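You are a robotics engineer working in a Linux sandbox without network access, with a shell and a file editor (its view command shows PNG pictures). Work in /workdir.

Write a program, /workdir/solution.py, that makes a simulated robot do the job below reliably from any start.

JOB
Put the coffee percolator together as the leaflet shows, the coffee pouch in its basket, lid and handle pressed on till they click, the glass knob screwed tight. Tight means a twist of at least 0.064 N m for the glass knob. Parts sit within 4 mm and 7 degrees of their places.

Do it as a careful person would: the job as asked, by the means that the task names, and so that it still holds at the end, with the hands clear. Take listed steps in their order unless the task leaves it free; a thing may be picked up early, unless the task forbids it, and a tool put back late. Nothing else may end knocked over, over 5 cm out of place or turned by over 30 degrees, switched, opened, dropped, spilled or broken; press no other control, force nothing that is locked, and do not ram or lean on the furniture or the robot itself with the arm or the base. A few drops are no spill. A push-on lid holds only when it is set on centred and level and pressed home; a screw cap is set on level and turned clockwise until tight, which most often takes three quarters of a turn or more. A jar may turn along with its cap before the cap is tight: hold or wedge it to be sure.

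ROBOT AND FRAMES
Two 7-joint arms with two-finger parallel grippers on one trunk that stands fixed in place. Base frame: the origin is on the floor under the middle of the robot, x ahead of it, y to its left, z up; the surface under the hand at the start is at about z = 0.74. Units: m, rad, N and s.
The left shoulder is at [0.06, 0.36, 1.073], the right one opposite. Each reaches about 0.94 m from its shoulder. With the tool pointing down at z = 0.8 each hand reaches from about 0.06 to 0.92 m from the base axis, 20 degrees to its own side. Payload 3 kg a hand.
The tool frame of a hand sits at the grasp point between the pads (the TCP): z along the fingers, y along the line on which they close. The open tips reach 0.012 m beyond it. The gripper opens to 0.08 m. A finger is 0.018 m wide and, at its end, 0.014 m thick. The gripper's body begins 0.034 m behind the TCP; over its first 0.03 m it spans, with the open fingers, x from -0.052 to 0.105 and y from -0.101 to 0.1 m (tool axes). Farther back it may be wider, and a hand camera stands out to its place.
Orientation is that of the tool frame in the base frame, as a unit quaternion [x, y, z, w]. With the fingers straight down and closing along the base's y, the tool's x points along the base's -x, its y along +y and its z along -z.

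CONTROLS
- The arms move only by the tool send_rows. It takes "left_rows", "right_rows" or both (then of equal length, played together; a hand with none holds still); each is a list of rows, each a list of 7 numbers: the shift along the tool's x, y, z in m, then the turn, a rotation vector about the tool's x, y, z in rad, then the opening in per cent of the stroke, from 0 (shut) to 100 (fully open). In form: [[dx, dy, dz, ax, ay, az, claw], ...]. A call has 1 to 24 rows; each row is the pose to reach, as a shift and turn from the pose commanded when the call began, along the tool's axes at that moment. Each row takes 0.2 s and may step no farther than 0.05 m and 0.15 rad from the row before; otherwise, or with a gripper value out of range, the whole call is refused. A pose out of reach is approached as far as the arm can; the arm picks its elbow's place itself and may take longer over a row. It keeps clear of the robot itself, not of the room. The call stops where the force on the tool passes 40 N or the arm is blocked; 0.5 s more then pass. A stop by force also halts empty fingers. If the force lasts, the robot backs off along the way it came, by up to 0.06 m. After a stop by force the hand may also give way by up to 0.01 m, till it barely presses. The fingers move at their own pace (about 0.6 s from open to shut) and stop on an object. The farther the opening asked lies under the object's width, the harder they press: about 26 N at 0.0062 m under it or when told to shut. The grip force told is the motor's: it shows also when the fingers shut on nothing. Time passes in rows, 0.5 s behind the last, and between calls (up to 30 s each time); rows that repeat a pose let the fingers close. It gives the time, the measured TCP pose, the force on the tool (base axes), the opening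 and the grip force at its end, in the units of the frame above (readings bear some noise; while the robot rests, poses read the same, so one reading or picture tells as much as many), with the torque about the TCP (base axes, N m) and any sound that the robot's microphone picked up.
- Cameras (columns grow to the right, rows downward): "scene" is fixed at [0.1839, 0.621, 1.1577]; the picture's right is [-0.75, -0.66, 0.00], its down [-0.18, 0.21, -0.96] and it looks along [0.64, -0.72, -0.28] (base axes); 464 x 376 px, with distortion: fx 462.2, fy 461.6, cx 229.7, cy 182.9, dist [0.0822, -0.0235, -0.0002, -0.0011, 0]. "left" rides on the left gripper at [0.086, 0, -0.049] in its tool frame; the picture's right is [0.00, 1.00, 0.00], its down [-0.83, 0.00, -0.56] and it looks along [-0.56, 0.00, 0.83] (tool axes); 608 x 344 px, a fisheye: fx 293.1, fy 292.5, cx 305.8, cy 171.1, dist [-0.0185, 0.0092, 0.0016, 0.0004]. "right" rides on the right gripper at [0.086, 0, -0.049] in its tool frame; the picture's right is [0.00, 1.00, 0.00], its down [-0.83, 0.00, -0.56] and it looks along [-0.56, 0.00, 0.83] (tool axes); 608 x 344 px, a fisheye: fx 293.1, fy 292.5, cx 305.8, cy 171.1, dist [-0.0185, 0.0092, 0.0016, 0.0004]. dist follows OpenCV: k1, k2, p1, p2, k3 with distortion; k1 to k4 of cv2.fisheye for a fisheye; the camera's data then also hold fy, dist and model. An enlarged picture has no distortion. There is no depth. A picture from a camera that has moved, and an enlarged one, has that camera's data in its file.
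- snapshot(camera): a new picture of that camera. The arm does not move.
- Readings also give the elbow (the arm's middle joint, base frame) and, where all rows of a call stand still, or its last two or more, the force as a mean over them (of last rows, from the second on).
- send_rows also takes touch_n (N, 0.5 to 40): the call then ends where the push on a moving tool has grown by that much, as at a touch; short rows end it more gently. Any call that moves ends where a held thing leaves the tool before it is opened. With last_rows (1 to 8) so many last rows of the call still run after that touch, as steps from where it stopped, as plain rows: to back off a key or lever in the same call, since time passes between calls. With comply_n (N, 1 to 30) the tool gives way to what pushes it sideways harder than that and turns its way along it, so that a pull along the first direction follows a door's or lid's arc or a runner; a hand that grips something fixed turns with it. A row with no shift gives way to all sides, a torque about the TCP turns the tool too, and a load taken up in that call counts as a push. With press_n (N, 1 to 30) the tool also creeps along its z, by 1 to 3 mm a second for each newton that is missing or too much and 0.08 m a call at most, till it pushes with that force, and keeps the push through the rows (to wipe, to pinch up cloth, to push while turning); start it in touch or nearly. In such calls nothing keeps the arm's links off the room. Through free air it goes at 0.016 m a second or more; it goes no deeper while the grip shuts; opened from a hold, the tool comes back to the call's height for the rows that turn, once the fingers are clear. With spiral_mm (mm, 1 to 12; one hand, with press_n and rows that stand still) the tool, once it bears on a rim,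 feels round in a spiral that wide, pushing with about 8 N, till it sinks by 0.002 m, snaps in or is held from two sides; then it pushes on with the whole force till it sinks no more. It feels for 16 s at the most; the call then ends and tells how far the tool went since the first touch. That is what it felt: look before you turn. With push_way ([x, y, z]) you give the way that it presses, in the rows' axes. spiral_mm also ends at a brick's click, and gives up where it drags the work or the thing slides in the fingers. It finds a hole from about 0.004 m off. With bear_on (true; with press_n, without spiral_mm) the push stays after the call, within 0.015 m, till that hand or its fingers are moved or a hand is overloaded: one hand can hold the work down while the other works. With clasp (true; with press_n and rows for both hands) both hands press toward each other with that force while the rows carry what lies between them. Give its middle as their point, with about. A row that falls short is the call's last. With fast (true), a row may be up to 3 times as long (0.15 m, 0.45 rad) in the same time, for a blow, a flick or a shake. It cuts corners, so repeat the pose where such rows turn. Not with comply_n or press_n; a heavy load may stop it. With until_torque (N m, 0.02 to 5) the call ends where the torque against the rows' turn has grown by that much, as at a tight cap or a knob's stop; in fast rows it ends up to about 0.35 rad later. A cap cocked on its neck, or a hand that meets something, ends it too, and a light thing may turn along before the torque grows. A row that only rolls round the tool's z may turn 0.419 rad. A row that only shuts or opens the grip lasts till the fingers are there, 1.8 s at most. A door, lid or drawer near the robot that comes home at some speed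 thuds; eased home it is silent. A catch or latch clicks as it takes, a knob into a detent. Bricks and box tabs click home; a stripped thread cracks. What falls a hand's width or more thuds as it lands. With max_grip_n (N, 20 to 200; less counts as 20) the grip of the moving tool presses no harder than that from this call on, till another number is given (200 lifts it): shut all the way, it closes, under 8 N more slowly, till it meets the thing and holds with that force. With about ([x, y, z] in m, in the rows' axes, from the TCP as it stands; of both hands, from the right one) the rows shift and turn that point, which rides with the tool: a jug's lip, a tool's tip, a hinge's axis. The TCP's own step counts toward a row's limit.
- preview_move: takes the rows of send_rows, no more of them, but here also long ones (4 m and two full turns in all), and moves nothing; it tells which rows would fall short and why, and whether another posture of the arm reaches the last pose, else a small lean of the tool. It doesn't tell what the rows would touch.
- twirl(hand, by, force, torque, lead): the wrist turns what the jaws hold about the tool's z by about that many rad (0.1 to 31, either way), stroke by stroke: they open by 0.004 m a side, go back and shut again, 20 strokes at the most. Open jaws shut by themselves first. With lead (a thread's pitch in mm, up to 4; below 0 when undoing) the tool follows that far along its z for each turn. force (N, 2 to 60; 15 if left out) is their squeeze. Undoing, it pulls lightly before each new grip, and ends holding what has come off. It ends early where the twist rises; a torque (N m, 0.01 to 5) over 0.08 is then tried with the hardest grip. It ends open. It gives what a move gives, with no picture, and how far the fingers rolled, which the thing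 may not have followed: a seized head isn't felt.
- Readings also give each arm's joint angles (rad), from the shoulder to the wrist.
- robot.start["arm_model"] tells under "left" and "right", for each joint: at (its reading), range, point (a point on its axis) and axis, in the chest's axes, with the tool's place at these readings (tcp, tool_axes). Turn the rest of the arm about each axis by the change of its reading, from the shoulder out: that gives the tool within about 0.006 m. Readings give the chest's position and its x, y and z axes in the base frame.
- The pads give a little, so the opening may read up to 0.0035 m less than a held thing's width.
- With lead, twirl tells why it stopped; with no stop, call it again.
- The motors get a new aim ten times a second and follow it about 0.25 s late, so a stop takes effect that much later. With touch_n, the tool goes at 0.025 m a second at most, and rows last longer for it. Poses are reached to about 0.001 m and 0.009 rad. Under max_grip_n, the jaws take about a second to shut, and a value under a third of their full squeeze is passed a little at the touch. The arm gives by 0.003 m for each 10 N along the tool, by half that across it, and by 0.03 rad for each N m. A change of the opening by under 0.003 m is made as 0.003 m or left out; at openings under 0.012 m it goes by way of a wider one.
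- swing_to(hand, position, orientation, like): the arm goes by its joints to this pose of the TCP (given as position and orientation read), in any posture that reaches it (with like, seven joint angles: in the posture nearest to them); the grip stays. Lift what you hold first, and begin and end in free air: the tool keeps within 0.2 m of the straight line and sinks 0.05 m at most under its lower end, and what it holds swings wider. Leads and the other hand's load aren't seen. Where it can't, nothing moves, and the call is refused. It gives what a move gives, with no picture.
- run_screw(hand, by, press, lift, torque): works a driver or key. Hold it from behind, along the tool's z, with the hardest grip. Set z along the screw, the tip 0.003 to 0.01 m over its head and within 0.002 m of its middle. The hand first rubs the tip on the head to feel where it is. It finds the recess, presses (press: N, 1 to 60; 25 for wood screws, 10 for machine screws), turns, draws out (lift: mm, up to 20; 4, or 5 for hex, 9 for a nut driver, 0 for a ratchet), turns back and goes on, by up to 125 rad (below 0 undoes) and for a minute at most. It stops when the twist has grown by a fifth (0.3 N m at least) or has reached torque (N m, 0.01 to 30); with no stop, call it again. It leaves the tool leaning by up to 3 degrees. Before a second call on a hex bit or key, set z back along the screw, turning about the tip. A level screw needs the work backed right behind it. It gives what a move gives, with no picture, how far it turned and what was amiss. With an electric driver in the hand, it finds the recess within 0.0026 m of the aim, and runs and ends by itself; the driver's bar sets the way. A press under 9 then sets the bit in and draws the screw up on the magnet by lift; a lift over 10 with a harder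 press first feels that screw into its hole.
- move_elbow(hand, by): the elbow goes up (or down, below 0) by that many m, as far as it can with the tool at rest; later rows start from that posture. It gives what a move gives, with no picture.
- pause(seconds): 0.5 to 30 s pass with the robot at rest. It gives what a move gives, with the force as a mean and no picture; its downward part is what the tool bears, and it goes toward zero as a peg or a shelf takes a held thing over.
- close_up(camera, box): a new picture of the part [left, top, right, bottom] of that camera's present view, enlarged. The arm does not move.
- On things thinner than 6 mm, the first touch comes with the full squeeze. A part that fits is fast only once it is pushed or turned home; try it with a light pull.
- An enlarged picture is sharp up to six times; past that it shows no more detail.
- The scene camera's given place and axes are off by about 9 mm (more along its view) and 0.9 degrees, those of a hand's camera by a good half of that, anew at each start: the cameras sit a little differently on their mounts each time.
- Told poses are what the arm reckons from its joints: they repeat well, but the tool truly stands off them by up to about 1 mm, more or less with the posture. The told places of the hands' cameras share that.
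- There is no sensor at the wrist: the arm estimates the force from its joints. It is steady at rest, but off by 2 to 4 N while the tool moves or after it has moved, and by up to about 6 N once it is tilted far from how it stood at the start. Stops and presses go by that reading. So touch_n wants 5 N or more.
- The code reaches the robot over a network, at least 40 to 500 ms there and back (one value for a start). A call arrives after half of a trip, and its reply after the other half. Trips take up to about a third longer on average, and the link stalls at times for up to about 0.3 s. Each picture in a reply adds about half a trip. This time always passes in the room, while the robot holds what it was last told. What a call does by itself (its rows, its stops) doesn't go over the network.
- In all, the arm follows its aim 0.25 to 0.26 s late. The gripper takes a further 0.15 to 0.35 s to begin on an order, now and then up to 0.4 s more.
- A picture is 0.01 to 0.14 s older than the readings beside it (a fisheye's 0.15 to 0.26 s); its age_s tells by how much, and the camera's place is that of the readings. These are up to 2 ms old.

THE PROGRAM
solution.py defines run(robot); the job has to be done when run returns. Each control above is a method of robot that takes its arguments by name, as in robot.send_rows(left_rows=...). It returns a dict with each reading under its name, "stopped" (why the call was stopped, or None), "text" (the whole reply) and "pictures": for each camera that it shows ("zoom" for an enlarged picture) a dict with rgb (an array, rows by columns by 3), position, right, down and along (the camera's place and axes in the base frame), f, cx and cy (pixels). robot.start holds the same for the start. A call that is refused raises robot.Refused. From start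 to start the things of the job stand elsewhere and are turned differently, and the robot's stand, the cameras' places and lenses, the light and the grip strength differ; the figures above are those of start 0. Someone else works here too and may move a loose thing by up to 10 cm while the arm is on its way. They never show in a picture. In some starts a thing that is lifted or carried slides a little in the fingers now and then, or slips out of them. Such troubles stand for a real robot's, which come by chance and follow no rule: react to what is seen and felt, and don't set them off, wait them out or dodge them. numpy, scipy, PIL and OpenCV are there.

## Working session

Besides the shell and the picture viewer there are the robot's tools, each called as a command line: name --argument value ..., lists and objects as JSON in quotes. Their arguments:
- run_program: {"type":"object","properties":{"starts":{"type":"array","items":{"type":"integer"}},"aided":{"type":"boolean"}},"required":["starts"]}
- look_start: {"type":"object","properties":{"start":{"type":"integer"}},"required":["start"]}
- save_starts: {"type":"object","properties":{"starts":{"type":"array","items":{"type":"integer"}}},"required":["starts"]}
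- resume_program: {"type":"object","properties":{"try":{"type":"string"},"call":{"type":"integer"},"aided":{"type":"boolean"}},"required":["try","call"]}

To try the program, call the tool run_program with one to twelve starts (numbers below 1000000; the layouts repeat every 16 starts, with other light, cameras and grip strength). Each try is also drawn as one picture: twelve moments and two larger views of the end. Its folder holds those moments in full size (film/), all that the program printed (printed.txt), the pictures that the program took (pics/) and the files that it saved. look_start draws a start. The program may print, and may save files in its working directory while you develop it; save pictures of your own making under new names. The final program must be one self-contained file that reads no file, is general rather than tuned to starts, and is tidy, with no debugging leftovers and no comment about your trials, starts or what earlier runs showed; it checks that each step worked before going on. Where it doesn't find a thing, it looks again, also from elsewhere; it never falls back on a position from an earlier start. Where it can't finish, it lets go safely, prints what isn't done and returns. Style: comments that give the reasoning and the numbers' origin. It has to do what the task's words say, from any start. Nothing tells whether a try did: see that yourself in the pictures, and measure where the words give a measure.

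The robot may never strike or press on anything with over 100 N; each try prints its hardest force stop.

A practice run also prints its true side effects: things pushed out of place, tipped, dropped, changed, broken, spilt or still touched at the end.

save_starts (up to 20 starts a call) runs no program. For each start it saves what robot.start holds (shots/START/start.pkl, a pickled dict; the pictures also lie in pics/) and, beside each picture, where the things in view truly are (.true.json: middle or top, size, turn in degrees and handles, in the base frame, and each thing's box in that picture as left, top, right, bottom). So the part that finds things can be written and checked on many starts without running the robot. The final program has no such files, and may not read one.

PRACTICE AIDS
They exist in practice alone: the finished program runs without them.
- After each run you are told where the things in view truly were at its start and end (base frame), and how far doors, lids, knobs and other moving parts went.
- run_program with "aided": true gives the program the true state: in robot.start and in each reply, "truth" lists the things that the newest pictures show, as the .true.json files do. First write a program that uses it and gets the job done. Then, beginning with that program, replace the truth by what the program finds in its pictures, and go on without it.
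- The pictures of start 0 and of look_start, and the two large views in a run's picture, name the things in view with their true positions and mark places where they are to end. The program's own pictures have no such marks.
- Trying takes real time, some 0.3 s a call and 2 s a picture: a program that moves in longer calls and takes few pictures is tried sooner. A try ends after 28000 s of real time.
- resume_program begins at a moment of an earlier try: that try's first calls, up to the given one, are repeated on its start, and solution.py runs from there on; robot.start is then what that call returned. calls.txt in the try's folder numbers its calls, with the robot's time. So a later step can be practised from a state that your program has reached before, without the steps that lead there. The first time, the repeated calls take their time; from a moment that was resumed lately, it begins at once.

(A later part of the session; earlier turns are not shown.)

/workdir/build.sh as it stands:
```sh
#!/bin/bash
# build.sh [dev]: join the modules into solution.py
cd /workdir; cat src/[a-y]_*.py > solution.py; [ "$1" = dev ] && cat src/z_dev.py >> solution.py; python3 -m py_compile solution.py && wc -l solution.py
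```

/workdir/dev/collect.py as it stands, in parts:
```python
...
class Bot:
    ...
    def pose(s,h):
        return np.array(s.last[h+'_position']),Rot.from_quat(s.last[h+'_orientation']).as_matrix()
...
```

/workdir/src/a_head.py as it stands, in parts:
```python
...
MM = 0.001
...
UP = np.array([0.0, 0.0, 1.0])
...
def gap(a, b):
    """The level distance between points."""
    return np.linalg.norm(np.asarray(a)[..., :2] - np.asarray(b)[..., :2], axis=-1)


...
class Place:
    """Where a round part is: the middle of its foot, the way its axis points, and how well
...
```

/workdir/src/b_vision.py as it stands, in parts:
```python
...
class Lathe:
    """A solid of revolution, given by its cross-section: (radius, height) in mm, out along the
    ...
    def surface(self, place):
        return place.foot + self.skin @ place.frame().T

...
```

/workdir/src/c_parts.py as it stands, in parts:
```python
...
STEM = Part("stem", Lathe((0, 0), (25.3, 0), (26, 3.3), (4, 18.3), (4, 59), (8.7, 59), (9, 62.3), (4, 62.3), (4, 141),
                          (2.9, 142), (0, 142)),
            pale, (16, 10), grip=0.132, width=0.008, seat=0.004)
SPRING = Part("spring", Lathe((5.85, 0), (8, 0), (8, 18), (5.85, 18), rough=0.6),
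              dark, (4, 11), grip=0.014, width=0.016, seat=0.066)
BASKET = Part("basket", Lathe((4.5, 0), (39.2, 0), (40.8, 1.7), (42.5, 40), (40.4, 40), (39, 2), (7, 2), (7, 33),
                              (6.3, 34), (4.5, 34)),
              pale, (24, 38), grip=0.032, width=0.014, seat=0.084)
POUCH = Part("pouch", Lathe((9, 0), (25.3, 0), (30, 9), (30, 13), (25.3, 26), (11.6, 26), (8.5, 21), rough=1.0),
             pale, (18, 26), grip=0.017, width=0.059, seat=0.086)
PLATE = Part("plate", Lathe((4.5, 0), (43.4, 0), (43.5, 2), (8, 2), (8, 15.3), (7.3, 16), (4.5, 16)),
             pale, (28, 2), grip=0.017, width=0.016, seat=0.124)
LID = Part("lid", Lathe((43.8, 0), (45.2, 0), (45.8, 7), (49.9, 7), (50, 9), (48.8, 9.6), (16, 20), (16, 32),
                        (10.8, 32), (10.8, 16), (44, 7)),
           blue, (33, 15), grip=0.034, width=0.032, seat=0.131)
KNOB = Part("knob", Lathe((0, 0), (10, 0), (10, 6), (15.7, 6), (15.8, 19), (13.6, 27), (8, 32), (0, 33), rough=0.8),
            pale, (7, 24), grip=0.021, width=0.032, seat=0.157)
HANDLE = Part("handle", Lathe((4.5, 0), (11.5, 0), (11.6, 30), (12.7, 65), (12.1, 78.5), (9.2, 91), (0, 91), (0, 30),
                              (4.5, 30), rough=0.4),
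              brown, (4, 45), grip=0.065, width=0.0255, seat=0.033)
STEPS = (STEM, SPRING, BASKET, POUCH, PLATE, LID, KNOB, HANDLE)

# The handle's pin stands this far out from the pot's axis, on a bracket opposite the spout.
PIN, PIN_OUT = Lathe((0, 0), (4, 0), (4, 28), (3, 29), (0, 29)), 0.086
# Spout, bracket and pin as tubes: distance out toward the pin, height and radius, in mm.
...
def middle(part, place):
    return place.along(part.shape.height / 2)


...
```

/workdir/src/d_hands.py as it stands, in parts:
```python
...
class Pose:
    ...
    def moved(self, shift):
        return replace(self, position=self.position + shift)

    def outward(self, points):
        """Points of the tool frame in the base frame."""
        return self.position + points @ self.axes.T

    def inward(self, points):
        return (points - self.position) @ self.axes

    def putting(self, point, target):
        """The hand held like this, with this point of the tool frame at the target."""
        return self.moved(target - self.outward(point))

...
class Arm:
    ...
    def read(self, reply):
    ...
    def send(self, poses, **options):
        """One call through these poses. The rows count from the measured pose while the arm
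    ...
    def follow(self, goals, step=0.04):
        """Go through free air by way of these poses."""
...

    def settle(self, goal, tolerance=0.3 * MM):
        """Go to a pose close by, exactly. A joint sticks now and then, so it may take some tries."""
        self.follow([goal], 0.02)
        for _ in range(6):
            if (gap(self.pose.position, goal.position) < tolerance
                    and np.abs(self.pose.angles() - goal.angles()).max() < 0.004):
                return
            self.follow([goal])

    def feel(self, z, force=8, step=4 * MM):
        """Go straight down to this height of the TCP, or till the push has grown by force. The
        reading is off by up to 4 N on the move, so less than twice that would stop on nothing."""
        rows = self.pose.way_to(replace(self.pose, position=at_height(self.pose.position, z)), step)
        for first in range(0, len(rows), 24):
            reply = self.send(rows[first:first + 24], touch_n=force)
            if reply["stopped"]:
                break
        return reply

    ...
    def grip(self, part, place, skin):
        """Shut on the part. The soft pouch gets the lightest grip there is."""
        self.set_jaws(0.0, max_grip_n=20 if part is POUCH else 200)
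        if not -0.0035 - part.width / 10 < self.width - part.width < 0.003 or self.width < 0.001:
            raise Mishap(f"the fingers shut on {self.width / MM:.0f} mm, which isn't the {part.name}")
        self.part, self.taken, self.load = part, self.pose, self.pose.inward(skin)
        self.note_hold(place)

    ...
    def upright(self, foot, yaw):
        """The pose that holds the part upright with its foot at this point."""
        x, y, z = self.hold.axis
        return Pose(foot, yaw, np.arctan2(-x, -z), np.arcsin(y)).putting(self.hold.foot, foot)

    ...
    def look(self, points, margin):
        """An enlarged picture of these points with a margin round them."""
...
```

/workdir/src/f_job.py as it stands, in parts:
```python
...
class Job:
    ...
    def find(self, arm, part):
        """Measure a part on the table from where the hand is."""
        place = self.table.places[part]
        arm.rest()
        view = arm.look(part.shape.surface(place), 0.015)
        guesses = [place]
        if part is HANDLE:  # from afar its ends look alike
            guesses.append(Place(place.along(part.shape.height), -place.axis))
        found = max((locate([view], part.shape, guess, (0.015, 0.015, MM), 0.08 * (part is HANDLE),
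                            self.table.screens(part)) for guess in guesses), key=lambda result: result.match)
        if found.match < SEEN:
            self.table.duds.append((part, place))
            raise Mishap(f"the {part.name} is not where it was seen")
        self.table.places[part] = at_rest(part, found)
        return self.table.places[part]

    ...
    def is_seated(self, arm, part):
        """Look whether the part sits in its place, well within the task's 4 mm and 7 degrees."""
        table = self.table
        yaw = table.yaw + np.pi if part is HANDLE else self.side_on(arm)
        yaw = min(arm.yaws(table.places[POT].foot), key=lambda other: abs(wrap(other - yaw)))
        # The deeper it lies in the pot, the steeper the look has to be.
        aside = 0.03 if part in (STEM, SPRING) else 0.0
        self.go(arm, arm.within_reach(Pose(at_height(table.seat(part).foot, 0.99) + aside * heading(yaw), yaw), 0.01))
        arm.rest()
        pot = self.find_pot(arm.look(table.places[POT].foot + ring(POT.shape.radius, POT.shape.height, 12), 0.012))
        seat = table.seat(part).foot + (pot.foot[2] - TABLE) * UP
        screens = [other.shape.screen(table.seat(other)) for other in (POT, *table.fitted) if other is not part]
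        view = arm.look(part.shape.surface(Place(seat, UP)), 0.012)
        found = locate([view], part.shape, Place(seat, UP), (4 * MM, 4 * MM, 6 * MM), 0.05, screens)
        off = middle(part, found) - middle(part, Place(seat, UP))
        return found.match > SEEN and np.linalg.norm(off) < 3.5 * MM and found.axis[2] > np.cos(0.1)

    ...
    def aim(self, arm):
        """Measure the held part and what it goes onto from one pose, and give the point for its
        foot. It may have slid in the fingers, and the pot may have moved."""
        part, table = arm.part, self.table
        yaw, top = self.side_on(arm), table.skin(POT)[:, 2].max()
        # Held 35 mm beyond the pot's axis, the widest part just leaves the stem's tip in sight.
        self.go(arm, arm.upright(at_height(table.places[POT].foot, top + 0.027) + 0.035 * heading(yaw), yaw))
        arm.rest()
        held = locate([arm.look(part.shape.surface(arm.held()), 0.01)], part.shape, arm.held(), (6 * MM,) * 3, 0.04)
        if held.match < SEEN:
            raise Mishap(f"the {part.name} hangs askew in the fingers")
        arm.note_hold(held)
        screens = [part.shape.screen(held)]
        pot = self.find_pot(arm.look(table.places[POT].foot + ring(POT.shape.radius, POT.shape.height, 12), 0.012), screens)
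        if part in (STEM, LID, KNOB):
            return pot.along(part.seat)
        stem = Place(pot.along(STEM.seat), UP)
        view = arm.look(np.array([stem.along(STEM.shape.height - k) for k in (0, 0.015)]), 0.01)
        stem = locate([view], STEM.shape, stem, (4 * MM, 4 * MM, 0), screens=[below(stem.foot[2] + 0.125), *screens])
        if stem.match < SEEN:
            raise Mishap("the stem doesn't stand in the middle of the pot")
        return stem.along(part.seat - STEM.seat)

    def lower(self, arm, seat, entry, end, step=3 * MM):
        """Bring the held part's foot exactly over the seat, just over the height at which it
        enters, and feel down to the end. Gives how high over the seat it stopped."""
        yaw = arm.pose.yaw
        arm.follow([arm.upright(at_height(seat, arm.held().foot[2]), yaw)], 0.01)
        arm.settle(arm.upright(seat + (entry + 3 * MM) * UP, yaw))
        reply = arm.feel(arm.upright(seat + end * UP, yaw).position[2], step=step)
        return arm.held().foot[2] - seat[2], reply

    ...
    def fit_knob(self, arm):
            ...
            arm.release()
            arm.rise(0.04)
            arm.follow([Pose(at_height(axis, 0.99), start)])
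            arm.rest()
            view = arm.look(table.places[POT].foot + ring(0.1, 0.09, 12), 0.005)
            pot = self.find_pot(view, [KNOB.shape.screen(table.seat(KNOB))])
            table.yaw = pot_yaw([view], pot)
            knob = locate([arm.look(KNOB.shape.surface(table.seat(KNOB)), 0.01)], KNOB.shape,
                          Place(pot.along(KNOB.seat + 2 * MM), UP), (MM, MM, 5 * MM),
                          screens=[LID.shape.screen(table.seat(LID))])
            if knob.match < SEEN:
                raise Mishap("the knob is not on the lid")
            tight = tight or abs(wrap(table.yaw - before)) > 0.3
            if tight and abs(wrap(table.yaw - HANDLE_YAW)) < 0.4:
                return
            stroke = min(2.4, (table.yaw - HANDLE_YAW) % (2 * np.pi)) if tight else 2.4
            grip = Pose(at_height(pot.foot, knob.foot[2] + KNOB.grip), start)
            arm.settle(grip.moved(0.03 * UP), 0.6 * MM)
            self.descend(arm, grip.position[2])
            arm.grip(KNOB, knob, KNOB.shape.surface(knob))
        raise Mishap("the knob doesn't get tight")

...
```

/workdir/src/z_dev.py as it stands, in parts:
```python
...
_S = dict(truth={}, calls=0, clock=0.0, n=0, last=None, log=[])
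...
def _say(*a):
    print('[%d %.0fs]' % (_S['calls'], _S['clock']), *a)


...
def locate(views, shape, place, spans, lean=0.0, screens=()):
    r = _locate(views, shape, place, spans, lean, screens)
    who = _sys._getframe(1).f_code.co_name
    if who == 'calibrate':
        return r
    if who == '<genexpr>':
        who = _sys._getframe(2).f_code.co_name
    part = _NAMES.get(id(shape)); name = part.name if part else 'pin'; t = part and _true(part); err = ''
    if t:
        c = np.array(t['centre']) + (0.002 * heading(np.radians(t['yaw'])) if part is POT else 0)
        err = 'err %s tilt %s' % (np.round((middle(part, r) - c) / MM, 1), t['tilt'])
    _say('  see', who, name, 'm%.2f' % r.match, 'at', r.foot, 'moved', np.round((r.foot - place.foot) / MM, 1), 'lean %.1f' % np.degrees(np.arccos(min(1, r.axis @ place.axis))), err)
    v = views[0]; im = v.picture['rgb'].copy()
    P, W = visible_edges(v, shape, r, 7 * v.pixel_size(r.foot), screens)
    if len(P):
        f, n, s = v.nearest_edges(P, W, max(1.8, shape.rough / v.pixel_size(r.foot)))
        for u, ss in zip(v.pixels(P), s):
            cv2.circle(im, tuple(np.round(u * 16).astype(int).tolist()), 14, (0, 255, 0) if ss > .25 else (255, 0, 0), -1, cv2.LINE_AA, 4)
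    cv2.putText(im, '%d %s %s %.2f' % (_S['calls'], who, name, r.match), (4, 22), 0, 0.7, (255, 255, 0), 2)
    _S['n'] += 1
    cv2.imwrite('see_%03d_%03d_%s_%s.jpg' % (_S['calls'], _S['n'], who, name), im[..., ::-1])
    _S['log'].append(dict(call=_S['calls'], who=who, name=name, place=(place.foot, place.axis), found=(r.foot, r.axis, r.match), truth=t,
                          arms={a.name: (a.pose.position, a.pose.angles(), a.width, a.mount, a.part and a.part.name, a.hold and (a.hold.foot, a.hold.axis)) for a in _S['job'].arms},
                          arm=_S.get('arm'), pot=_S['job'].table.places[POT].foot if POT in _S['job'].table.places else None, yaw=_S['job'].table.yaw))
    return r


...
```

```bash
cd /workdir && python3 - <<'E'
def sub(p,*pairs):
    s=open(p).read()
    for a,b in zip(pairs[::2],pairs[1::2]):
        assert s.count(a)==1,(a,s.count(a)); s=s.replace(a,b)
    open(p,'w').write(s)
open('/workdir/dev/ed.py','w').write('''def sub(p,*pairs):
    p='/workdir/src/'+p; s=open(p).read()
    for a,b in zip(pairs[::2],pairs[1::2]):
        assert s.count(a)==1,(a,s.count(a)); s=s.replace(a,b)
    open(p,'w').write(s)
def between(p,a,b,new):
    p='/workdir/src/'+p; s=open(p).read(); i=s.index(a); j=s.index(b,i) if b else len(s)
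    open(p,'w').write(s[:i]+new+s[j:])
''')
exec(open('/workdir/dev/ed.py').read())
sub('c_parts.py','Lathe((5.85, 0), (8, 0), (8, 18), (5.85, 18), rough=0.6)','Lathe((5.9, 0.7), (7.9, 0.7), (7.9, 17), (5.9, 17), rough=0.7)',
 '(30, 9), (30, 13), (25.3, 26)','(30.4, 9), (30.2, 13), (26, 26)',
 '(10, 6), (15.7, 6), (15.8, 19), (13.6, 27), (8, 32)','(10, 6.7), (16, 6.7), (16.4, 18.5), (14.5, 27), (8, 32)',
 'STEPS = (STEM, SPRING, BASKET, POUCH, PLATE, LID, KNOB, HANDLE)\n','''STEPS = (STEM, SPRING, BASKET, POUCH, PLATE, LID, KNOB, HANDLE)
# These are too small or too uneven for their size in a picture to tell how far off they are.
ROUGH = (SPRING, POUCH, KNOB)
''')
between('d_hands.py','    def settle(self','    def feel(self','''    def settle(self, goal, tolerance):
        """Go to a pose close by, exactly; with a load, it is its foot that counts. Play in the
        joints leaves some 0.5 mm after each move, by chance, so it may take a few tries."""
        point = self.hold.foot if self.part else np.zeros(3)
        self.follow([goal], 0.02)
        for _ in range(6):
            if gap(self.pose.outward(point), goal.outward(point)) < tolerance:
                return
            self.send([self.pose.putting(point, goal.outward(point))])

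''')
sub('f_job.py','guess, (0.015, 0.015, MM), 0.08','guess, (0.015, 0.015, 0), 0.08',
'''        held = locate([arm.look(part.shape.surface(arm.held()), 0.01)], part.shape, arm.held(), (6 * MM,) * 3, 0.04)
''','''        view, sharp = arm.look(part.shape.surface(arm.held()), 0.01), part not in ROUGH
        held = locate([view], part.shape, arm.held(), (6 * MM, 6 * MM, 6 * MM * sharp), 0.04 * sharp)
''',
'''(4 * MM, 4 * MM, 6 * MM), 0.05, screens)''','''(4 * MM * sharp, 4 * MM * sharp, 6 * MM), 0.05 * sharp, screens)''',
'''        view = arm.look(part.shape.surface(Place(seat, UP)), 0.012)
''','''        view, sharp = arm.look(part.shape.surface(Place(seat, UP)), 0.012), part not in ROUGH
''',
'(MM, MM, 5 * MM),','(0, 0, 5 * MM),',
'arm.settle(arm.upright(seat + (entry + 3 * MM) * UP, yaw))','arm.settle(arm.upright(seat + (entry + 2.5 * MM) * UP, yaw), 0.3 * MM)',
'arm.settle(grip.moved(0.03 * UP), 0.6 * MM)','arm.settle(grip.moved(0.03 * UP), 0.8 * MM)')
sub('z_dev.py','''    _say('  see', who''','''        a = [a for a in _S['job'].arms if a.part is part]
        if a and who == 'aim':
            err += ' TRUE-vs-grip(tool) %s' % np.round((a[0].pose.inward(c) - middle(part, a[0].hold)) / MM, 1)
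    _say('  see', who''')
E
./build.sh dev
```

```text
1514 solution.py
```

run_program --starts '[0,1,3,4,5,6]' --aided true

```text
start 0: the program ran to its end; ended at 875 s after 358 calls; force stops 0; side effects: none; picture: runs/019_start0/film.png
truly, at the start (base frame, m): percolator pot middle [0.68, -0.021, 0.809], turned 46.0 degrees; pump stem middle [0.736, 0.21, 0.811], turned 137.0 degrees; basket spring middle [0.709, 0.136, 0.749], turned 103.0 degrees; coffee basket middle [0.864, 0.112, 0.76], turned -179.0 degrees; coffee pouch middle [0.848, 0.255, 0.753], turned 118.0 degrees; spreader plate middle [0.619, -0.358, 0.748], turned 165.0 degrees; percolator lid middle [0.758, -0.317, 0.756], turned -27.0 degrees; glass knob middle [0.704, -0.452, 0.756], turned 92.0 degrees; wooden handle middle [0.854, -0.064, 0.753], turned 90.0 degrees
truly, at the end (base frame, m): percolator pot middle [0.644, -0.001, 0.809], turned 47.0 degrees; pump stem middle [0.645, -0.001, 0.815], turned 28.0 degrees; basket spring middle [0.646, -0.001, 0.815], turned 64.0 degrees; coffee basket middle [0.645, -0.001, 0.844], turned 17.0 degrees; coffee pouch middle [0.646, -0.002, 0.84], turned 2.0 degrees; spreader plate middle [0.596, -0.307, 0.748], turned 171.0 degrees; percolator lid middle [0.758, -0.317, 0.756], turned -27.0 degrees; glass knob middle [0.704, -0.452, 0.756], turned 92.0 degrees; wooden handle middle [0.854, -0.064, 0.753], turned 90.0 degrees; cider spice tin middle [0.85, -0.62, 0.749], turned -90.0 degrees; burner grate middle [0.735, 0.728, 0.965], turned 0.0 degrees; burner cap middle [0.734, 0.728, 0.954], turned 0.0 degrees; red gift box left inner wall middle [0.68, -0.749, 0.741], turned to -0.0 degrees (shut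 90.0, open 0.0); red gift box left wall top middle [0.68, -0.778, 0.741], turned to -0.0 degrees (shut 90.0, open 0.0)
truly, parts that move: red gift box left inner wall turns from 90 (shut) to 0 (open) degrees: -0 at the start, -0 to -0 on the way, -0 at the end; red gift box left wall top turns from 90 (shut) to 0 (open) degrees: -0 at the start, -0 to -0 on the way, -0 at the end
0.3  0. ] lean 0.0 err [-0.5  0.3  0. ] tilt 0
[210 460s]   see is_seated pouch m0.77 at [0.6449 0.0008 0.8306] moved [ 0.  -0.   4.6] lean 0.0 err [-1.1  2.8  3.6] tilt 0
[210 460s] seated pouch False {'centre': [0.646, -0.002, 0.84], 'tilt': 0, 'foot_top_z': [0.827, 0.853]}
The pouch doesn't sit in its place.
[210 460s] === FIT plate
[216 478s]   see find plate m0.74 at [ 0.6184 -0.3568  0.74  ] moved [ 1.1 -0.4  0. ] lean 0.0 err [-0.6  1.2  0. ] tilt 0
[217 481s]   settled in 1 [ 0.21 -0.07  0.4 ] [-6.3  0.  -6. ]
[218 484s]   send r {'touch_n': 8} [ 0.619  -0.3567  0.7568] F [-0.3, 0.2, -1.2] w 0.0322 
[219 486s]   send r {'max_grip_n': 200} [ 0.6189 -0.3568  0.7568] F [-0.3, 0.1, -1.2] w 0.0 
Trouble: the fingers shut on 0 mm, which isn't the plate.
[237 529s] survey front 0.530 yaw 46 lid 0.95 (0.756,-0.316) plate 0.82 (0.595,-0.306) knob 0.90 (0.703,-0.451) handle 0.80 (0.854,-0.062)
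[251 567s] survey front 0.530 yaw 46 lid 0.95 (0.756,-0.316) plate 0.87 (0.595,-0.306) knob 0.90 (0.703,-0.451) handle 0.92 (0.854,-0.062)
[266 612s] survey front 0.530 yaw 46 lid 0.95 (0.757,-0.316) plate 0.87 (0.595,-0.306) knob 0.98 (0.703,-0.451) handle 0.92 (0.854,-0.062)
Trouble: can't find the pot.
[283 661s] survey front 0.530 yaw 46 lid 0.96 (0.756,-0.316) plate 0.84 (0.595,-0.306) knob 0.94 (0.703,-0.451) handle 0.80 (0.853,-0.063)
[297 699s] survey front 0.530 yaw 46 lid 0.96 (0.756,-0.316) plate 0.89 (0.595,-0.306) knob 0.94 (0.703,-0.451) handle 0.90 (0.853,-0.062)
[312 743s] survey front 0.530 yaw 46 lid 0.96 (0.756,-0.316) plate 0.89 (0.595,-0.306) knob 0.98 (0.703,-0.451) handle 0.92 (0.854,-0.063)
Trouble: can't find the pot.
[329 792s] survey front 0.530 yaw 46 lid 0.96 (0.756,-0.316) plate 0.85 (0.595,-0.306) knob 0.95 (0.703,-0.451) handle 0.82 (0.853,-0.063)
[343 830s] survey front 0.530 yaw 46 lid 0.96 (0.756,-0.316) plate 0.87 (0.595,-0.306) knob 0.95 (0.703,-0.451) handle 0.82 (0.853,-0.063)
[358 875s] survey front 0.530 yaw 46 lid 0.96 (0.756,-0.316) plate 0.87 (0.595,-0.306) knob 0.98 (0.703,-0.451) handle 0.94 (0.855,-0.063)
Trouble: can't find the pot.
Traceback (most recent call last):
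  File "solution.py", line 1510, in run
    _S['job'].run()
    ~~~~~~~~~~~~~^^
  File "solution.py", line 1383, in run
    self.attempt(lambda: self.fit(part), [POT, part])
    ~~~~~~~~~~~~^^^^^^^^^^^^^^^^^^^^^^^^^^^^^^^^^^^^^
  File "solution.py", line 1376, in attempt
    raise Mishap("gave up")
<run_path>.Mishap: gave up

[358 875s] END real 522s cpu 88s

start 1: the program ran to its end; ended at 1218 s after 618 calls; force stops 0; side effects: none; picture: runs/019_start1/film.png
truly, at the start (base frame, m): percolator pot middle [0.771, -0.012, 0.809], turned -47.0 degrees; pump stem middle [0.598, 0.026, 0.811], turned -23.0 degrees; basket spring middle [0.733, 0.147, 0.749], turned -54.0 degrees; coffee basket middle [0.619, 0.191, 0.76], turned 45.0 degrees; coffee pouch middle [0.847, 0.199, 0.753], turned 144.0 degrees; spreader plate middle [0.721, -0.269, 0.748], turned 118.0 degrees; percolator lid middle [0.902, -0.393, 0.756], turned 2.0 degrees; glass knob middle [0.736, -0.395, 0.756], turned 19.0 degrees; wooden handle middle [0.618, -0.224, 0.753], turned 80.0 degrees
truly, at the end (base frame, m): percolator pot middle [0.705, -0.038, 0.809], turned -164.0 degrees; pump stem middle [0.702, -0.037, 0.815], turned -54.0 degrees; basket spring middle [0.702, -0.037, 0.815], turned 135.0 degrees; coffee basket middle [0.702, -0.037, 0.844], turned -171.0 degrees; coffee pouch middle [0.704, -0.037, 0.84], turned -78.0 degrees; spreader plate middle [0.702, -0.037, 0.872], turned 142.0 degrees; percolator lid middle [0.703, -0.038, 0.887], turned -22.0 degrees; glass knob middle [0.703, -0.038, 0.913], turned -153.0 degrees; wooden handle middle [0.62, -0.062, 0.817], turned -91.0 degrees; burner grate middle [0.735, 0.728, 0.965],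 turned 0.0 degrees; burner cap middle [0.734, 0.728, 0.954], turned 0.0 degrees
truly, parts that move: red gift box left inner wall turns from 90 (shut) to 0 (open) degrees: -0 at the start, -0 to -0 on the way, -0 at the end; red gift box left lid wing turns from 90 (shut) to 0 (open) degrees: 0 at the start, 0 to 0 on the way, 0 at the end; red gift box left wall top turns from 90 (shut) to 0 (open) degrees: -0 at the start, -0 to -0 on the way, -0 at the end; red gift box left back ear turns from 90 (shut) to 0 (open) degrees: 0 at the start, 0 to 0 on the way, 0 at the end; red gift box left outer wall turns from 90 (shut) to 0 (open) degrees: -0 at the start, -0 to -0 on the way, -0 at the end
 F [-1.2, 1.9, -0.6] w 0.0248 
[563 1100s] set down at [ 0.6081 -0.3174  0.8028]
[580 1136s]   pot yaw -162 -162.0
[580 1136s] survey front 0.532 yaw -162 pot 0.37 (0.704,-0.034) handle 0.57 (0.616,-0.305)
[580 1136s] === FIT handle
[584 1146s]   see find handle m0.40 at [ 0.5941 -0.3481  0.7517] moved [-1.4 -2.  -0.8] lean 1.1 err [ 1.7  1.5 -0.5] tilt 88
[584 1146s]   see find handle m0.84 at [ 0.6345 -0.2671  0.751 ] moved [-1.5 -2.5 -1.5] lean 1.9 err [ 1.6  1.1 -0.5] tilt 88
[588 1152s]   see find handle m0.79 at [ 0.6344 -0.267   0.7511] moved [-0.1  0.1 -1.4] lean 1.8 err [ 1.5  1.1 -0.5] tilt 88
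[588 1152s]   see find handle m0.35 at [ 0.595  -0.3486  0.7515] moved [ 0.4  0.2 -1. ] lean 1.3 err [ 1.9  1.3 -0.5] tilt 88
[589 1154s]   settled in 1 [0.36 0.51 0.6 ] [-3.2 -1.3  5.5]
[590 1157s]   send r {'touch_n': 8} [ 0.6068 -0.3261  0.7538] F [1.9, 1.2, 2.7] w 0.0418 
[591 1158s]   send r {'max_grip_n': 200} [ 0.6068 -0.326   0.754 ] F [2.0, 1.0, 2.8] w 0.0248 
[591 1158s] picked handle right tilt0 roll0 yaw64 cost0.3 hold [-65.2   1.3   1.4]
[596 1172s]   see fit_handle pin m0.70 at [ 0.6197 -0.066   0.7741] moved [-2.5 -5.2  1.1] lean 0.0 
[605 1183s]   settled in 7 [-0.04  0.22  0.14] [-0.5  2.6 -1. ]
[606 1185s]   send r {'touch_n': 8} [ 0.6183 -0.0663  0.8657] F [1.3, -0.4, 1.5] w 0.0248 stopped in row 6 (right hand): the force on the tool changed
[606 1185s] lowered: left 26.4 (entry 29.0 end 17.0) xy off [0.03 0.49] hold [-65.2   1.3   1.4] [ 1.    -0.005  0.001]
[607 1192s]   send r {'press_n': 12, 'spiral_mm': 4, 'push_way': [np.float64(-0.9999873739426597), np.float64(0.004865192687523186), np.float64(-0.001257718321669275)]} [ 0.6202 -0.0636  0.8364] F [0.0, -1.7, 1.9] w 0.0248 stopped in row 4 (right hand): it sank and bears again, or i
[608 1193s]   send r {'touch_n': 8} [ 0.6205 -0.0631  0.8363] F [-1.3, -1.0, -1.6] w 0.0248 stopped in row 3 (right hand): the force on the tool changed
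[609 1196s]   send r {'touch_n': 24} [ 0.6199 -0.0628  0.835 ] F [-1.2, -0.6, 0.5] w 0.0248 heard: snap stopped in row 11 (right hand): the force on the tool change
[615 1211s]   see find_pot lid m0.68 at [ 0.7039 -0.0382  0.8712] moved [-0.1 -4.   0.2] lean 0.0 err [ 0.9 -0.2  0.2] tilt 0
[616 1211s]   see is_seated handle m0.75 at [ 0.6202 -0.0624  0.7732] moved [-1.9  2.4 -0. ] lean 0.2 err [ 0.1 -0.3  1.7] tilt 0
[616 1211s] seated handle True {'centre': [0.62, -0.062, 0.817], 'tilt': 0, 'foot_top_z': [0.772, 0.863]}
[618 1218s] END real 920s cpu 53s

start 3: the program ran to its end; ended at 882 s after 402 calls; force stops 0; side effects: none; picture: runs/019_start3/film.png
truly, at the start (base frame, m): percolator pot middle [0.779, 0.019, 0.809], turned 57.0 degrees; pump stem middle [0.604, -0.047, 0.811], turned 18.0 degrees; basket spring middle [0.625, 0.034, 0.749], turned -47.0 degrees; coffee basket middle [0.629, 0.247, 0.76], turned -44.0 degrees; coffee pouch middle [0.795, 0.218, 0.753], turned 143.0 degrees; spreader plate middle [0.705, -0.161, 0.748], turned -9.0 degrees; percolator lid middle [0.762, -0.299, 0.756], turned -98.0 degrees; glass knob middle [0.896, -0.346, 0.756], turned 52.0 degrees; wooden handle middle [0.707, -0.429, 0.753], turned -19.0 degrees
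truly, at the end (base frame, m): percolator pot middle [0.714, -0.026, 0.809], turned -100.0 degrees; pump stem middle [0.715, -0.029, 0.815], turned -54.0 degrees; basket spring middle [0.714, -0.029, 0.815], turned 59.0 degrees; coffee basket middle [0.714, -0.029, 0.844], turned 49.0 degrees; coffee pouch middle [0.714, -0.028, 0.84], turned -125.0 degrees; spreader plate middle [0.714, -0.029, 0.872], turned -156.0 degrees; percolator lid middle [0.714, -0.029, 0.887], turned -144.0 degrees; glass knob middle [0.714, -0.029, 0.913], turned -168.0 degrees; wooden handle middle [0.699, -0.113, 0.817], turned -106.0 degrees; burner grate middle [0.735, 0.728, 0.965], turned 0.0 degrees; burner cap middle [0.734, 0.728, 0.954], turned 0.0 degrees
truly, parts that move: red gift box left inner wall turns from 90 (shut) to 0 (open) degrees: -0 at the start, -0 to -0 on the way, -0 at the end; red gift box left wall top turns from 90 (shut) to 0 (open) degrees: -0 at the start, -0 to -0 on the way, -0 at the end; red gift box left outer wall turns from 90 (shut) to 0 (open) degrees: -0 at the start, -0 to -0 on the way, -0 at the end; red gift box left back ear turns from 90 (shut) to 0 (open) degrees: 0 at the start, 0 to 0 on the way, 0 at the end; red gift box left front ear turns from 90 (shut) to 0 (open) degrees: -0 at the start, -0 to -0 on the way, -0 at the end
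62 -0.0268  0.8966] moved [ 0.  -0.  -2.7] lean 0.0 err [ 0.2 -0.8  0.1] tilt 0
[366 789s]   see find_pot lid m0.88 at [ 0.7161 -0.027   0.8711] moved [-0.1 -0.2  0.1] lean 0.0 err [ 0.1 -1.   0.1] tilt 0
[367 789s]   see is_seated knob m0.97 at [ 0.7161 -0.027   0.8964] moved [-0.  -0.  -0.7] lean 0.0 err [ 0.1 -1.  -0.1] tilt 0
[367 789s] seated knob True {'centre': [0.716, -0.026, 0.913], 'tilt': 0, 'foot_top_z': [0.897, 0.93]}
[367 789s] === FIT handle
[372 802s]   see find handle m0.80 at [ 0.7523 -0.4447  0.7518] moved [ 1.3  1.8 -0.7] lean 1.2 err [ 2.3 -0.7 -0.5] tilt 89
[372 802s]   see find handle m0.38 at [ 0.6729 -0.4168  0.7562] moved [ 7.3 -1.6  3.7] lean 4.8 err [ 8.6 -2.9 -0.5] tilt 89
[373 804s]   settled in 1 [-0.    0.38  0.2 ] [-1.5  0.3 -2. ]
[374 808s]   send r {'touch_n': 8} [ 0.6908 -0.4228  0.7541] F [0.2, -0.1, 0.5] w 0.0419 
[375 810s]   send r {'max_grip_n': 200} [ 0.6907 -0.4228  0.7539] F [0.1, -0.1, 0.5] w 0.0246 
[375 810s] picked handle right tilt0 roll0 yaw-20 cost0.1 hold [-65.4  -0.3   1.4]
[379 820s]   see fit_handle pin m0.85 at [ 0.6954 -0.1165  0.7747] moved [ 0.1 -6.   1.7] lean 0.0 
[388 834s]   settled in 7 [-0.15 -0.29  0.1 ] [-0.9 -0.3  1.5]
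[389 837s]   send r {'touch_n': 8} [ 0.6951 -0.1179  0.8651] F [3.9, 2.0, 3.0] w 0.0246 stopped in row 7 (right hand): the force on the tool changed
[389 837s] lowered: left 25.1 (entry 29.0 end 17.0) xy off [-0.25  0.  ] hold [-65.4  -0.3   1.4] [ 1.    -0.001 -0.   ]
[390 848s]   send r {'press_n': 12, 'spiral_mm': 4, 'push_way': [np.float64(-0.9999988443156663), np.float64(0.0014834155654066185), np.float64(0.0003329348165065828)]} [ 0.698  -0.1136  0.8355] F [2.1, 1.4, 4.7] w 0.0244 stopped in row 4 (right hand): it sank and bears again, or i
[391 850s]   send r {'touch_n': 8} [ 0.6983 -0.113   0.8355] F [4.8, 0.0, 4.4] w 0.0244 stopped in row 3 (right hand): the force on the tool changed
[392 854s]   send r {'touch_n': 24} [ 0.6986 -0.1143  0.8305] F [3.5, 1.1, 4.2] w 0.0244 heard: snap stopped in row 16 (right hand): the force on the tool change
[399 872s]   see find_pot lid m0.74 at [ 0.7142 -0.0292  0.8712] moved [-1.9 -2.2  0.2] lean 0.0 err [ 0.2 -0.2  0.2] tilt 0
[400 872s]   see is_seated handle m0.74 at [ 0.6983 -0.1157  0.7774] moved [ 4.9 -3.   4.2] lean 0.3 err [-0.6 -2.9  5.9] tilt 0
[400 872s] seated handle False {'centre': [0.699, -0.113, 0.817], 'tilt': 0, 'foot_top_z': [0.772, 0.863]}
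The handle doesn't sit in its place.
[402 882s] END real 636s cpu 43s

start 4: the program ran to its end; ended at 915 s after 440 calls; force stops 0; side effects: none; picture: runs/019_start4/film.png
truly, at the start (base frame, m): percolator pot middle [0.781, -0.215, 0.809], turned -10.0 degrees; pump stem middle [0.863, 0.062, 0.811], turned -56.0 degrees; basket spring middle [0.59, -0.131, 0.749], turned -64.0 degrees; coffee basket middle [0.747, 0.126, 0.76], turned 137.0 degrees; coffee pouch middle [0.663, -0.021, 0.753], turned -105.0 degrees; spreader plate middle [0.595, -0.246, 0.748], turned 136.0 degrees; percolator lid middle [0.742, -0.4, 0.756], turned -24.0 degrees; glass knob middle [0.746, -0.534, 0.756], turned -154.0 degrees; wooden handle middle [0.616, -0.552, 0.753], turned -5.0 degrees
truly, at the end (base frame, m): percolator pot middle [0.625, 0.089, 0.809], turned -90.0 degrees; pump stem middle [0.624, 0.086, 0.815], turned 101.0 degrees; basket spring middle [0.624, 0.085, 0.815], turned 145.0 degrees; coffee basket middle [0.624, 0.086, 0.844], turned 84.0 degrees; coffee pouch middle [0.625, 0.086, 0.84], turned -158.0 degrees; spreader plate middle [0.624, 0.086, 0.872], turned 175.0 degrees; percolator lid middle [0.625, 0.087, 0.887], turned 32.0 degrees; glass knob middle [0.625, 0.087, 0.913], turned 92.0 degrees; wooden handle middle [0.625, 0.001, 0.817], turned -107.0 degrees; burner grate middle [0.735, 0.628, 0.965], turned 0.0 degrees; burner cap middle [0.734, 0.628, 0.954], turned 0.0 degrees
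truly, parts that move: red gift box left inner wall turns from 90 (shut) to 0 (open) degrees: -0 at the start, -0 to -0 on the way, -0 at the end; red gift box left wall top turns from 90 (shut) to 0 (open) degrees: -0 at the start, -0 to -0 on the way, -0 at the end; red gift box left outer wall turns from 90 (shut) to 0 (open) degrees: -0 at the start, -0 to -0 on the way, -0 at the end; red gift box left back ear turns from 90 (shut) to 0 (open) degrees: 0 at the start, 0 to 0 on the way, 0 at the end; red gift box left front ear turns from 90 (shut) to 0 (open) degrees: -0 at the start, -0 to -0 on the way, -0 at the end
s]   see is_seated knob m0.96 at [0.6266 0.0872 0.8965] moved [ 0.  -0.  -0.8] lean 0.0 err [ 0.6  0.2 -0. ] tilt 0
[407 828s] seated knob True {'centre': [0.626, 0.087, 0.913], 'tilt': 0, 'foot_top_z': [0.897, 0.93]}
[407 828s] === FIT handle
[412 842s]   see find handle m0.83 at [ 0.663  -0.5553  0.7519] moved [-0.3 -5.1 -0.6] lean 4.5 err [ 1.7  0.7 -0.5] tilt 89
[412 842s]   see find handle m0.41 at [ 0.5736 -0.5494  0.751 ] moved [ 1.4 -0.2 -1.5] lean 3.2 err [ 3.   0.1 -0.5] tilt 89
[416 848s]   see find handle m0.82 at [ 0.663  -0.5554  0.7519] moved [-0.  -0.  -0.6] lean 0.7 err [ 1.7  0.7 -0.5] tilt 89
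[416 848s]   see find handle m0.41 at [ 0.5742 -0.5467  0.752 ] moved [ 1.9  0.5 -0.5] lean 0.8 err [ 3.5  0.8 -0.5] tilt 89
[417 850s]   settled in 1 [ 0.07 -0.09  0.1 ] [-1.3  0.4 -8. ]
[418 853s]   send r {'touch_n': 8} [ 0.5986 -0.5495  0.754 ] F [-0.1, -2.1, -1.2] w 0.0418 
[419 854s]   send r {'max_grip_n': 200} [ 0.5984 -0.5495  0.7539] F [-0.2, -2.1, -1.1] w 0.0244 
[419 854s] picked handle right tilt0 roll0 yaw-5 cost0.1 hold [-64.8  -0.    1.3]
[423 865s]   see fit_handle pin m0.89 at [ 0.6237 -0.0032  0.7745] moved [-2.9 -4.5  1.5] lean 0.0 
[426 871s]   settled in 1 [-0.34  0.03  0.05] [ 2.8 -2.6  2.8]
[427 873s]   send r {'touch_n': 8} [ 0.623  -0.0047  0.8652] F [2.5, -0.5, -2.5] w 0.0244 stopped in row 6 (right hand): the force on the tool changed
[427 873s] lowered: left 25.9 (entry 29.0 end 17.0) xy off [-0.3  -0.01] hold [-64.8  -0.    1.3] [ 1.    -0.001  0.002]
[428 883s]   send r {'press_n': 12, 'spiral_mm': 4, 'push_way': [np.float64(-0.9999977696365343), np.float64(0.0013201034826186744), np.float64(-0.0016486505851555382)]} [ 0.6244 -0.0002  0.8354] F [3.3, -1.2, -1.9] w 0.0244 stopped in row 4 (right hand): it sank and bears again, or i
[429 884s]   send r {'touch_n': 8} [ 0.6246 -0.      0.8355] F [3.4, -0.9, -2.5] w 0.0244 stopped in row 3 (right hand): the force on the tool changed
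[430 888s]   send r {'touch_n': 24} [ 0.625  -0.0009  0.8338] F [2.1, -0.9, -1.9] w 0.0244 heard: snap stopped in row 13 (right hand): the force on the tool change
[437 906s]   see find_pot lid m0.70 at [0.6257 0.0869 0.8719] moved [-0.9 -0.4  0.9] lean 0.0 err [ 0.7 -0.1  0.9] tilt 0
[438 906s]   see is_seated handle m0.76 at [0.6262 0.     0.7751] moved [ 0.5 -0.9  1.2] lean 0.8 err [ 0.9 -1.6  3.6] tilt 0
[438 906s] seated handle True {'centre': [0.625, 0.001, 0.817], 'tilt': 0, 'foot_top_z': [0.772, 0.863]}
[440 915s] END real 640s cpu 57s

start 5: the program ran to its end; ended at 862 s after 462 calls; force stops 0; side effects: none; picture: runs/019_start5/film.png
truly, at the start (base frame, m): percolator pot middle [0.789, -0.115, 0.809], turned -93.0 degrees; pump stem middle [0.63, -0.112, 0.811], turned -76.0 degrees; basket spring middle [0.8, 0.018, 0.749], turned 2.0 degrees; coffee basket middle [0.681, 0.313, 0.76], turned -149.0 degrees; coffee pouch middle [0.751, 0.169, 0.753], turned -146.0 degrees; spreader plate middle [0.671, -0.335, 0.748], turned 2.0 degrees; percolator lid middle [0.797, -0.354, 0.756], turned -89.0 degrees; glass knob middle [0.69, -0.471, 0.756], turned 88.0 degrees; wooden handle middle [0.634, -0.219, 0.753], turned -49.0 degrees
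truly, at the end (base frame, m): percolator pot middle [0.618, 0.016, 0.809], turned -74.0 degrees; pump stem middle [0.619, 0.015, 0.815], turned -137.0 degrees; basket spring middle [0.618, 0.016, 0.815], turned -40.0 degrees; coffee basket middle [0.618, 0.016, 0.844], turned 118.0 degrees; coffee pouch middle [0.619, 0.015, 0.84], turned 132.0 degrees; spreader plate middle [0.618, 0.016, 0.872], turned 148.0 degrees; percolator lid middle [0.619, 0.014, 0.887], turned 55.0 degrees; glass knob middle [0.619, 0.014, 0.913], turned 63.0 degrees; wooden handle middle [0.642, -0.068, 0.817], turned -126.0 degrees; burner grate middle [0.735, 0.728, 0.965], turned 0.0 degrees; burner cap middle [0.734, 0.728, 0.954], turned 0.0 degrees
truly, parts that move: red gift box left inner wall turns from 90 (shut) to 0 (open) degrees: -0 at the start, -0 to -0 on the way, -0 at the end; red gift box left wall top turns from 90 (shut) to 0 (open) degrees: -0 at the start, -0 to -0 on the way, -0 at the end; red gift box left outer wall turns from 90 (shut) to 0 (open) degrees: -0 at the start, -0 to -0 on the way, -0 at the end; red gift box left back ear turns from 90 (shut) to 0 (open) degrees: 0 at the start, 0 to 0 on the way, 0 at the end; red gift box left front ear turns from 90 (shut) to 0 (open) degrees: -0 at the start, -0 to -0 on the way, -0 at the end; red gift box left lid wing turns from 90 (shut) to 0 (open) degrees: 0 at the start, 0 to 0 on the way, 0 at the end
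{'touch_n': 8} [ 0.6366 -0.0814  0.8262] F [-1.0, -0.4, 0.6] w 0.0248 
[396 724s]   send r {'touch_n': 24} [ 0.6357 -0.0809  0.8068] F [-1.0, 0.4, 0.2] w 0.0248 
[400 729s]   see fit_handle pin m0.39 at [ 0.6397 -0.0782  0.774 ] moved [ 9.3 -5.1  1. ] lean 0.0 
Trouble: the pin is not where it was seen.
[404 738s]   settled in 1 [ 0.36 -0.31  0.3 ] [-0.5  6.5  4.8]
[405 740s]   send r {'touch_n': 8} [ 0.6177 -0.197   0.7562] F [-0.5, -3.9, 5.9] w 0.0248 
[407 742s] set down at [ 0.6156 -0.1966  0.8035]
[424 779s]   pot yaw -74 -74.0
[424 779s] survey front 0.532 yaw -74 pot 0.64 (0.619,0.016) handle 0.58 (0.627,-0.209)
[424 779s] === FIT handle
[429 791s]   see find handle m0.31 at [ 0.595  -0.178   0.7519] moved [ 1.1 -0.4 -0.6] lean 1.3 err [ 2.2 -2.2 -0.5] tilt 88
[429 791s]   see find handle m0.80 at [ 0.6578 -0.241   0.752 ] moved [-1.6 -0.3 -0.5] lean 1.4 err [ 0.7 -0.7 -0.5] tilt 88
[434 803s]   see find handle m0.82 at [ 0.6588 -0.2417  0.7507] moved [ 0.9 -0.8 -1.8] lean 2.2 err [ 1.7 -1.5 -0.5] tilt 88
[434 803s]   see find handle m0.37 at [ 0.5986 -0.181   0.7562] moved [ 5.  -4.5  3.7] lean 4.6 err [ 5.6 -5.2 -0.5] tilt 88
[436 805s]   settled in 2 [-0.17 -0.62 -0.3 ] [2.3 0.3 4.5]
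[437 808s]   send r {'touch_n': 8} [ 0.613  -0.196   0.7542] F [0.8, -1.1, 0.5] w 0.0418 
[438 810s]   send r {'max_grip_n': 200} [ 0.613  -0.196   0.7543] F [1.0, -1.3, 0.4] w 0.0248 
[438 810s] picked handle right tilt0 roll0 yaw-45 cost0.3 hold [-64.8   0.1   1.9]
[442 818s]   see fit_handle pin m0.78 at [ 0.6425 -0.0685  0.771 ] moved [-0.5 -1.5 -2. ] lean 0.0 
[448 826s]   settled in 4 [-0.31 -0.51 -0.05] [-0.  -6.3  1.1]
[449 828s]   send r {'touch_n': 8} [ 0.6413 -0.0707  0.8524] F [-1.0, 1.4, 0.1] w 0.0248 
[449 828s] lowered: left 16.7 (entry 29.0 end 17.0) xy off [-0.28 -0.21] hold [-64.8   0.1   1.9] [ 1.     0.002 -0.002]
[450 830s]   send r {'touch_n': 8} [ 0.6416 -0.0698  0.8367] F [-0.2, 2.1, 1.1] w 0.0245 stopped in row 7 (right hand): the force on the tool changed
[451 835s]   send r {'touch_n': 24} [ 0.6439 -0.0712  0.8237] F [-0.6, -2.3, 19.6] w 0.0248 heard: snap 
[459 855s]   see find_pot lid m0.72 at [0.6193 0.0135 0.8714] moved [ 0.1 -2.1  0.4] lean 0.0 err [ 0.3 -0.5  0.4] tilt 0
[460 855s]   see is_seated handle m0.79 at [ 0.6434 -0.0702  0.7746] moved [ 0.3 -1.   1.2] lean 0.3 err [ 1.5 -2.3  3.1] tilt 0
[460 855s] seated handle True {'centre': [0.642, -0.068, 0.817], 'tilt': 0, 'foot_top_z': [0.772, 0.863]}
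[462 862s] END real 687s cpu 45s

start 6: the program ran to its end; ended at 518 s after 215 calls; force stops 0; side effects: none; picture: runs/019_start6/film.png
truly, at the start (base frame, m): percolator pot middle [0.671, 0.03, 0.809], turned 85.0 degrees; pump stem middle [0.792, -0.066, 0.811], turned -2.0 degrees; basket spring middle [0.775, 0.097, 0.749], turned 19.0 degrees; coffee basket middle [0.646, 0.275, 0.76], turned 10.0 degrees; coffee pouch middle [0.762, 0.289, 0.753], turned 131.0 degrees; spreader plate middle [0.669, -0.404, 0.748], turned -159.0 degrees; percolator lid middle [0.743, -0.27, 0.756], turned -96.0 degrees; glass knob middle [0.699, -0.148, 0.756], turned -117.0 degrees; wooden handle middle [0.863, -0.189, 0.753], turned -135.0 degrees
truly, at the end (base frame, m): percolator pot middle [0.671, 0.03, 0.809], turned 85.0 degrees; pump stem middle [0.78, 0.06, 0.764], turned 1.0 degrees; basket spring middle [0.776, 0.101, 0.749], turned 24.0 degrees; coffee basket middle [0.646, 0.275, 0.76], turned 10.0 degrees; coffee pouch middle [0.762, 0.289, 0.753], turned 131.0 degrees; spreader plate middle [0.669, -0.404, 0.748], turned -159.0 degrees; percolator lid middle [0.743, -0.27, 0.756], turned -96.0 degrees; glass knob middle [0.699, -0.148, 0.756], turned -117.0 degrees; wooden handle middle [0.863, -0.189, 0.753], turned -135.0 degrees; cider spice tin middle [0.85, -0.62, 0.749], turned -90.0 degrees; burner grate middle [0.735, 0.728, 0.965], turned 0.0 degrees; burner cap middle [0.734, 0.728, 0.954], turned 0.0 degrees; red gift box left inner wall middle [0.68, -0.749, 0.741], turned to -0.0 degrees (shut 90.0, open 0.0); red gift box left wall top middle [0.68, -0.778, 0.741], turned to -0.0 degrees (shut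 90.0, open 0.0)
truly, parts that move: red gift box left inner wall turns from 90 (shut) to 0 (open) degrees: -0 at the start, -0 to -0 on the way, -0 at the end; red gift box left wall top turns from 90 (shut) to 0 (open) degrees: -0 at the start, -0 to -0 on the way, -0 at the end
 stem 0.30 (0.655,-0.393) pouch 0.64 (0.764,0.290) knob 0.98 (0.700,-0.148) handle 0.67 (0.862,-0.190) spring 0.47 (0.778,0.100)
[119 261s] === FIT stem
[123 277s]   see find stem m0.16 at [ 0.6513 -0.4035  0.74  ] moved [ -3.2 -10.5   0. ] lean 0.0 err [-128.7 -463.5   47. ] tilt 92
Trouble: the stem is not where it was seen.
[140 312s]   pot yaw 84 85.0
[140 312s] survey front 0.532 yaw 84 pot 0.62 (0.672,0.033) lid 0.97 (0.744,-0.270) basket 0.70 (0.646,0.276) pouch 0.56 (0.763,0.290) plate 0.89 (0.670,-0.404) knob 0.98 (0.700,-0.148) handle 0.65 (0.863,-0.190) spring 0.36 (0.778,0.102)
[154 347s]   pot yaw 84 85.0
[154 347s] survey front 0.532 yaw 84 pot 0.71 (0.672,0.033) lid 0.98 (0.744,-0.270) basket 0.70 (0.646,0.276) pouch 0.62 (0.763,0.290) plate 0.89 (0.670,-0.404) knob 0.98 (0.700,-0.148) handle 0.65 (0.863,-0.190) spring 0.41 (0.777,0.101)
[169 390s]   pot yaw 84 85.0
[169 390s] survey front 0.532 yaw 84 pot 0.71 (0.672,0.033) lid 0.98 (0.744,-0.270) basket 0.74 (0.646,0.275) stem 0.24 (0.980,0.009) pouch 0.62 (0.763,0.290) plate 0.89 (0.670,-0.404) knob 0.98 (0.700,-0.148) handle 0.65 (0.863,-0.190) spring 0.41 (0.777,0.101)
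[169 390s] === FIT stem
Trouble: no hand gets at the stem.
[186 439s]   pot yaw 84 85.0
[186 439s] survey front 0.532 yaw 84 pot 0.58 (0.672,0.033) lid 0.98 (0.744,-0.271) basket 0.68 (0.647,0.276) pouch 0.64 (0.764,0.290) plate 0.89 (0.670,-0.405) knob 0.98 (0.700,-0.149) handle 0.63 (0.863,-0.190) spring 0.33 (0.778,0.101)
[200 475s]   pot yaw 84 85.0
[200 475s] survey front 0.532 yaw 84 pot 0.69 (0.672,0.033) lid 0.98 (0.744,-0.271) basket 0.68 (0.647,0.276) pouch 0.65 (0.763,0.290) plate 0.89 (0.670,-0.405) knob 0.99 (0.700,-0.148) handle 0.63 (0.863,-0.190) spring 0.44 (0.778,0.101)
[215 518s]   pot yaw 84 85.0
[215 518s] survey front 0.532 yaw 84 pot 0.69 (0.672,0.033) lid 0.98 (0.744,-0.271) basket 0.74 (0.646,0.276) stem 0.23 (0.980,0.009) pouch 0.65 (0.763,0.290) plate 0.89 (0.670,-0.405) knob 0.99 (0.700,-0.148) handle 0.63 (0.863,-0.190) spring 0.44 (0.778,0.101)
[215 518s] === FIT stem
Trouble: no hand gets at the stem.
Traceback (most recent call last):
  File "solution.py", line 1510, in run
    _S['job'].run()
    ~~~~~~~~~~~~~^^
  File "solution.py", line 1383, in run
    self.attempt(lambda: self.fit(part), [POT, part])
    ~~~~~~~~~~~~^^^^^^^^^^^^^^^^^^^^^^^^^^^^^^^^^^^^^
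  File "solution.py", line 1376, in attempt
    raise Mishap("gave up")
<run_path>.Mishap: gave up

[215 518s] END real 365s cpu 104s
```

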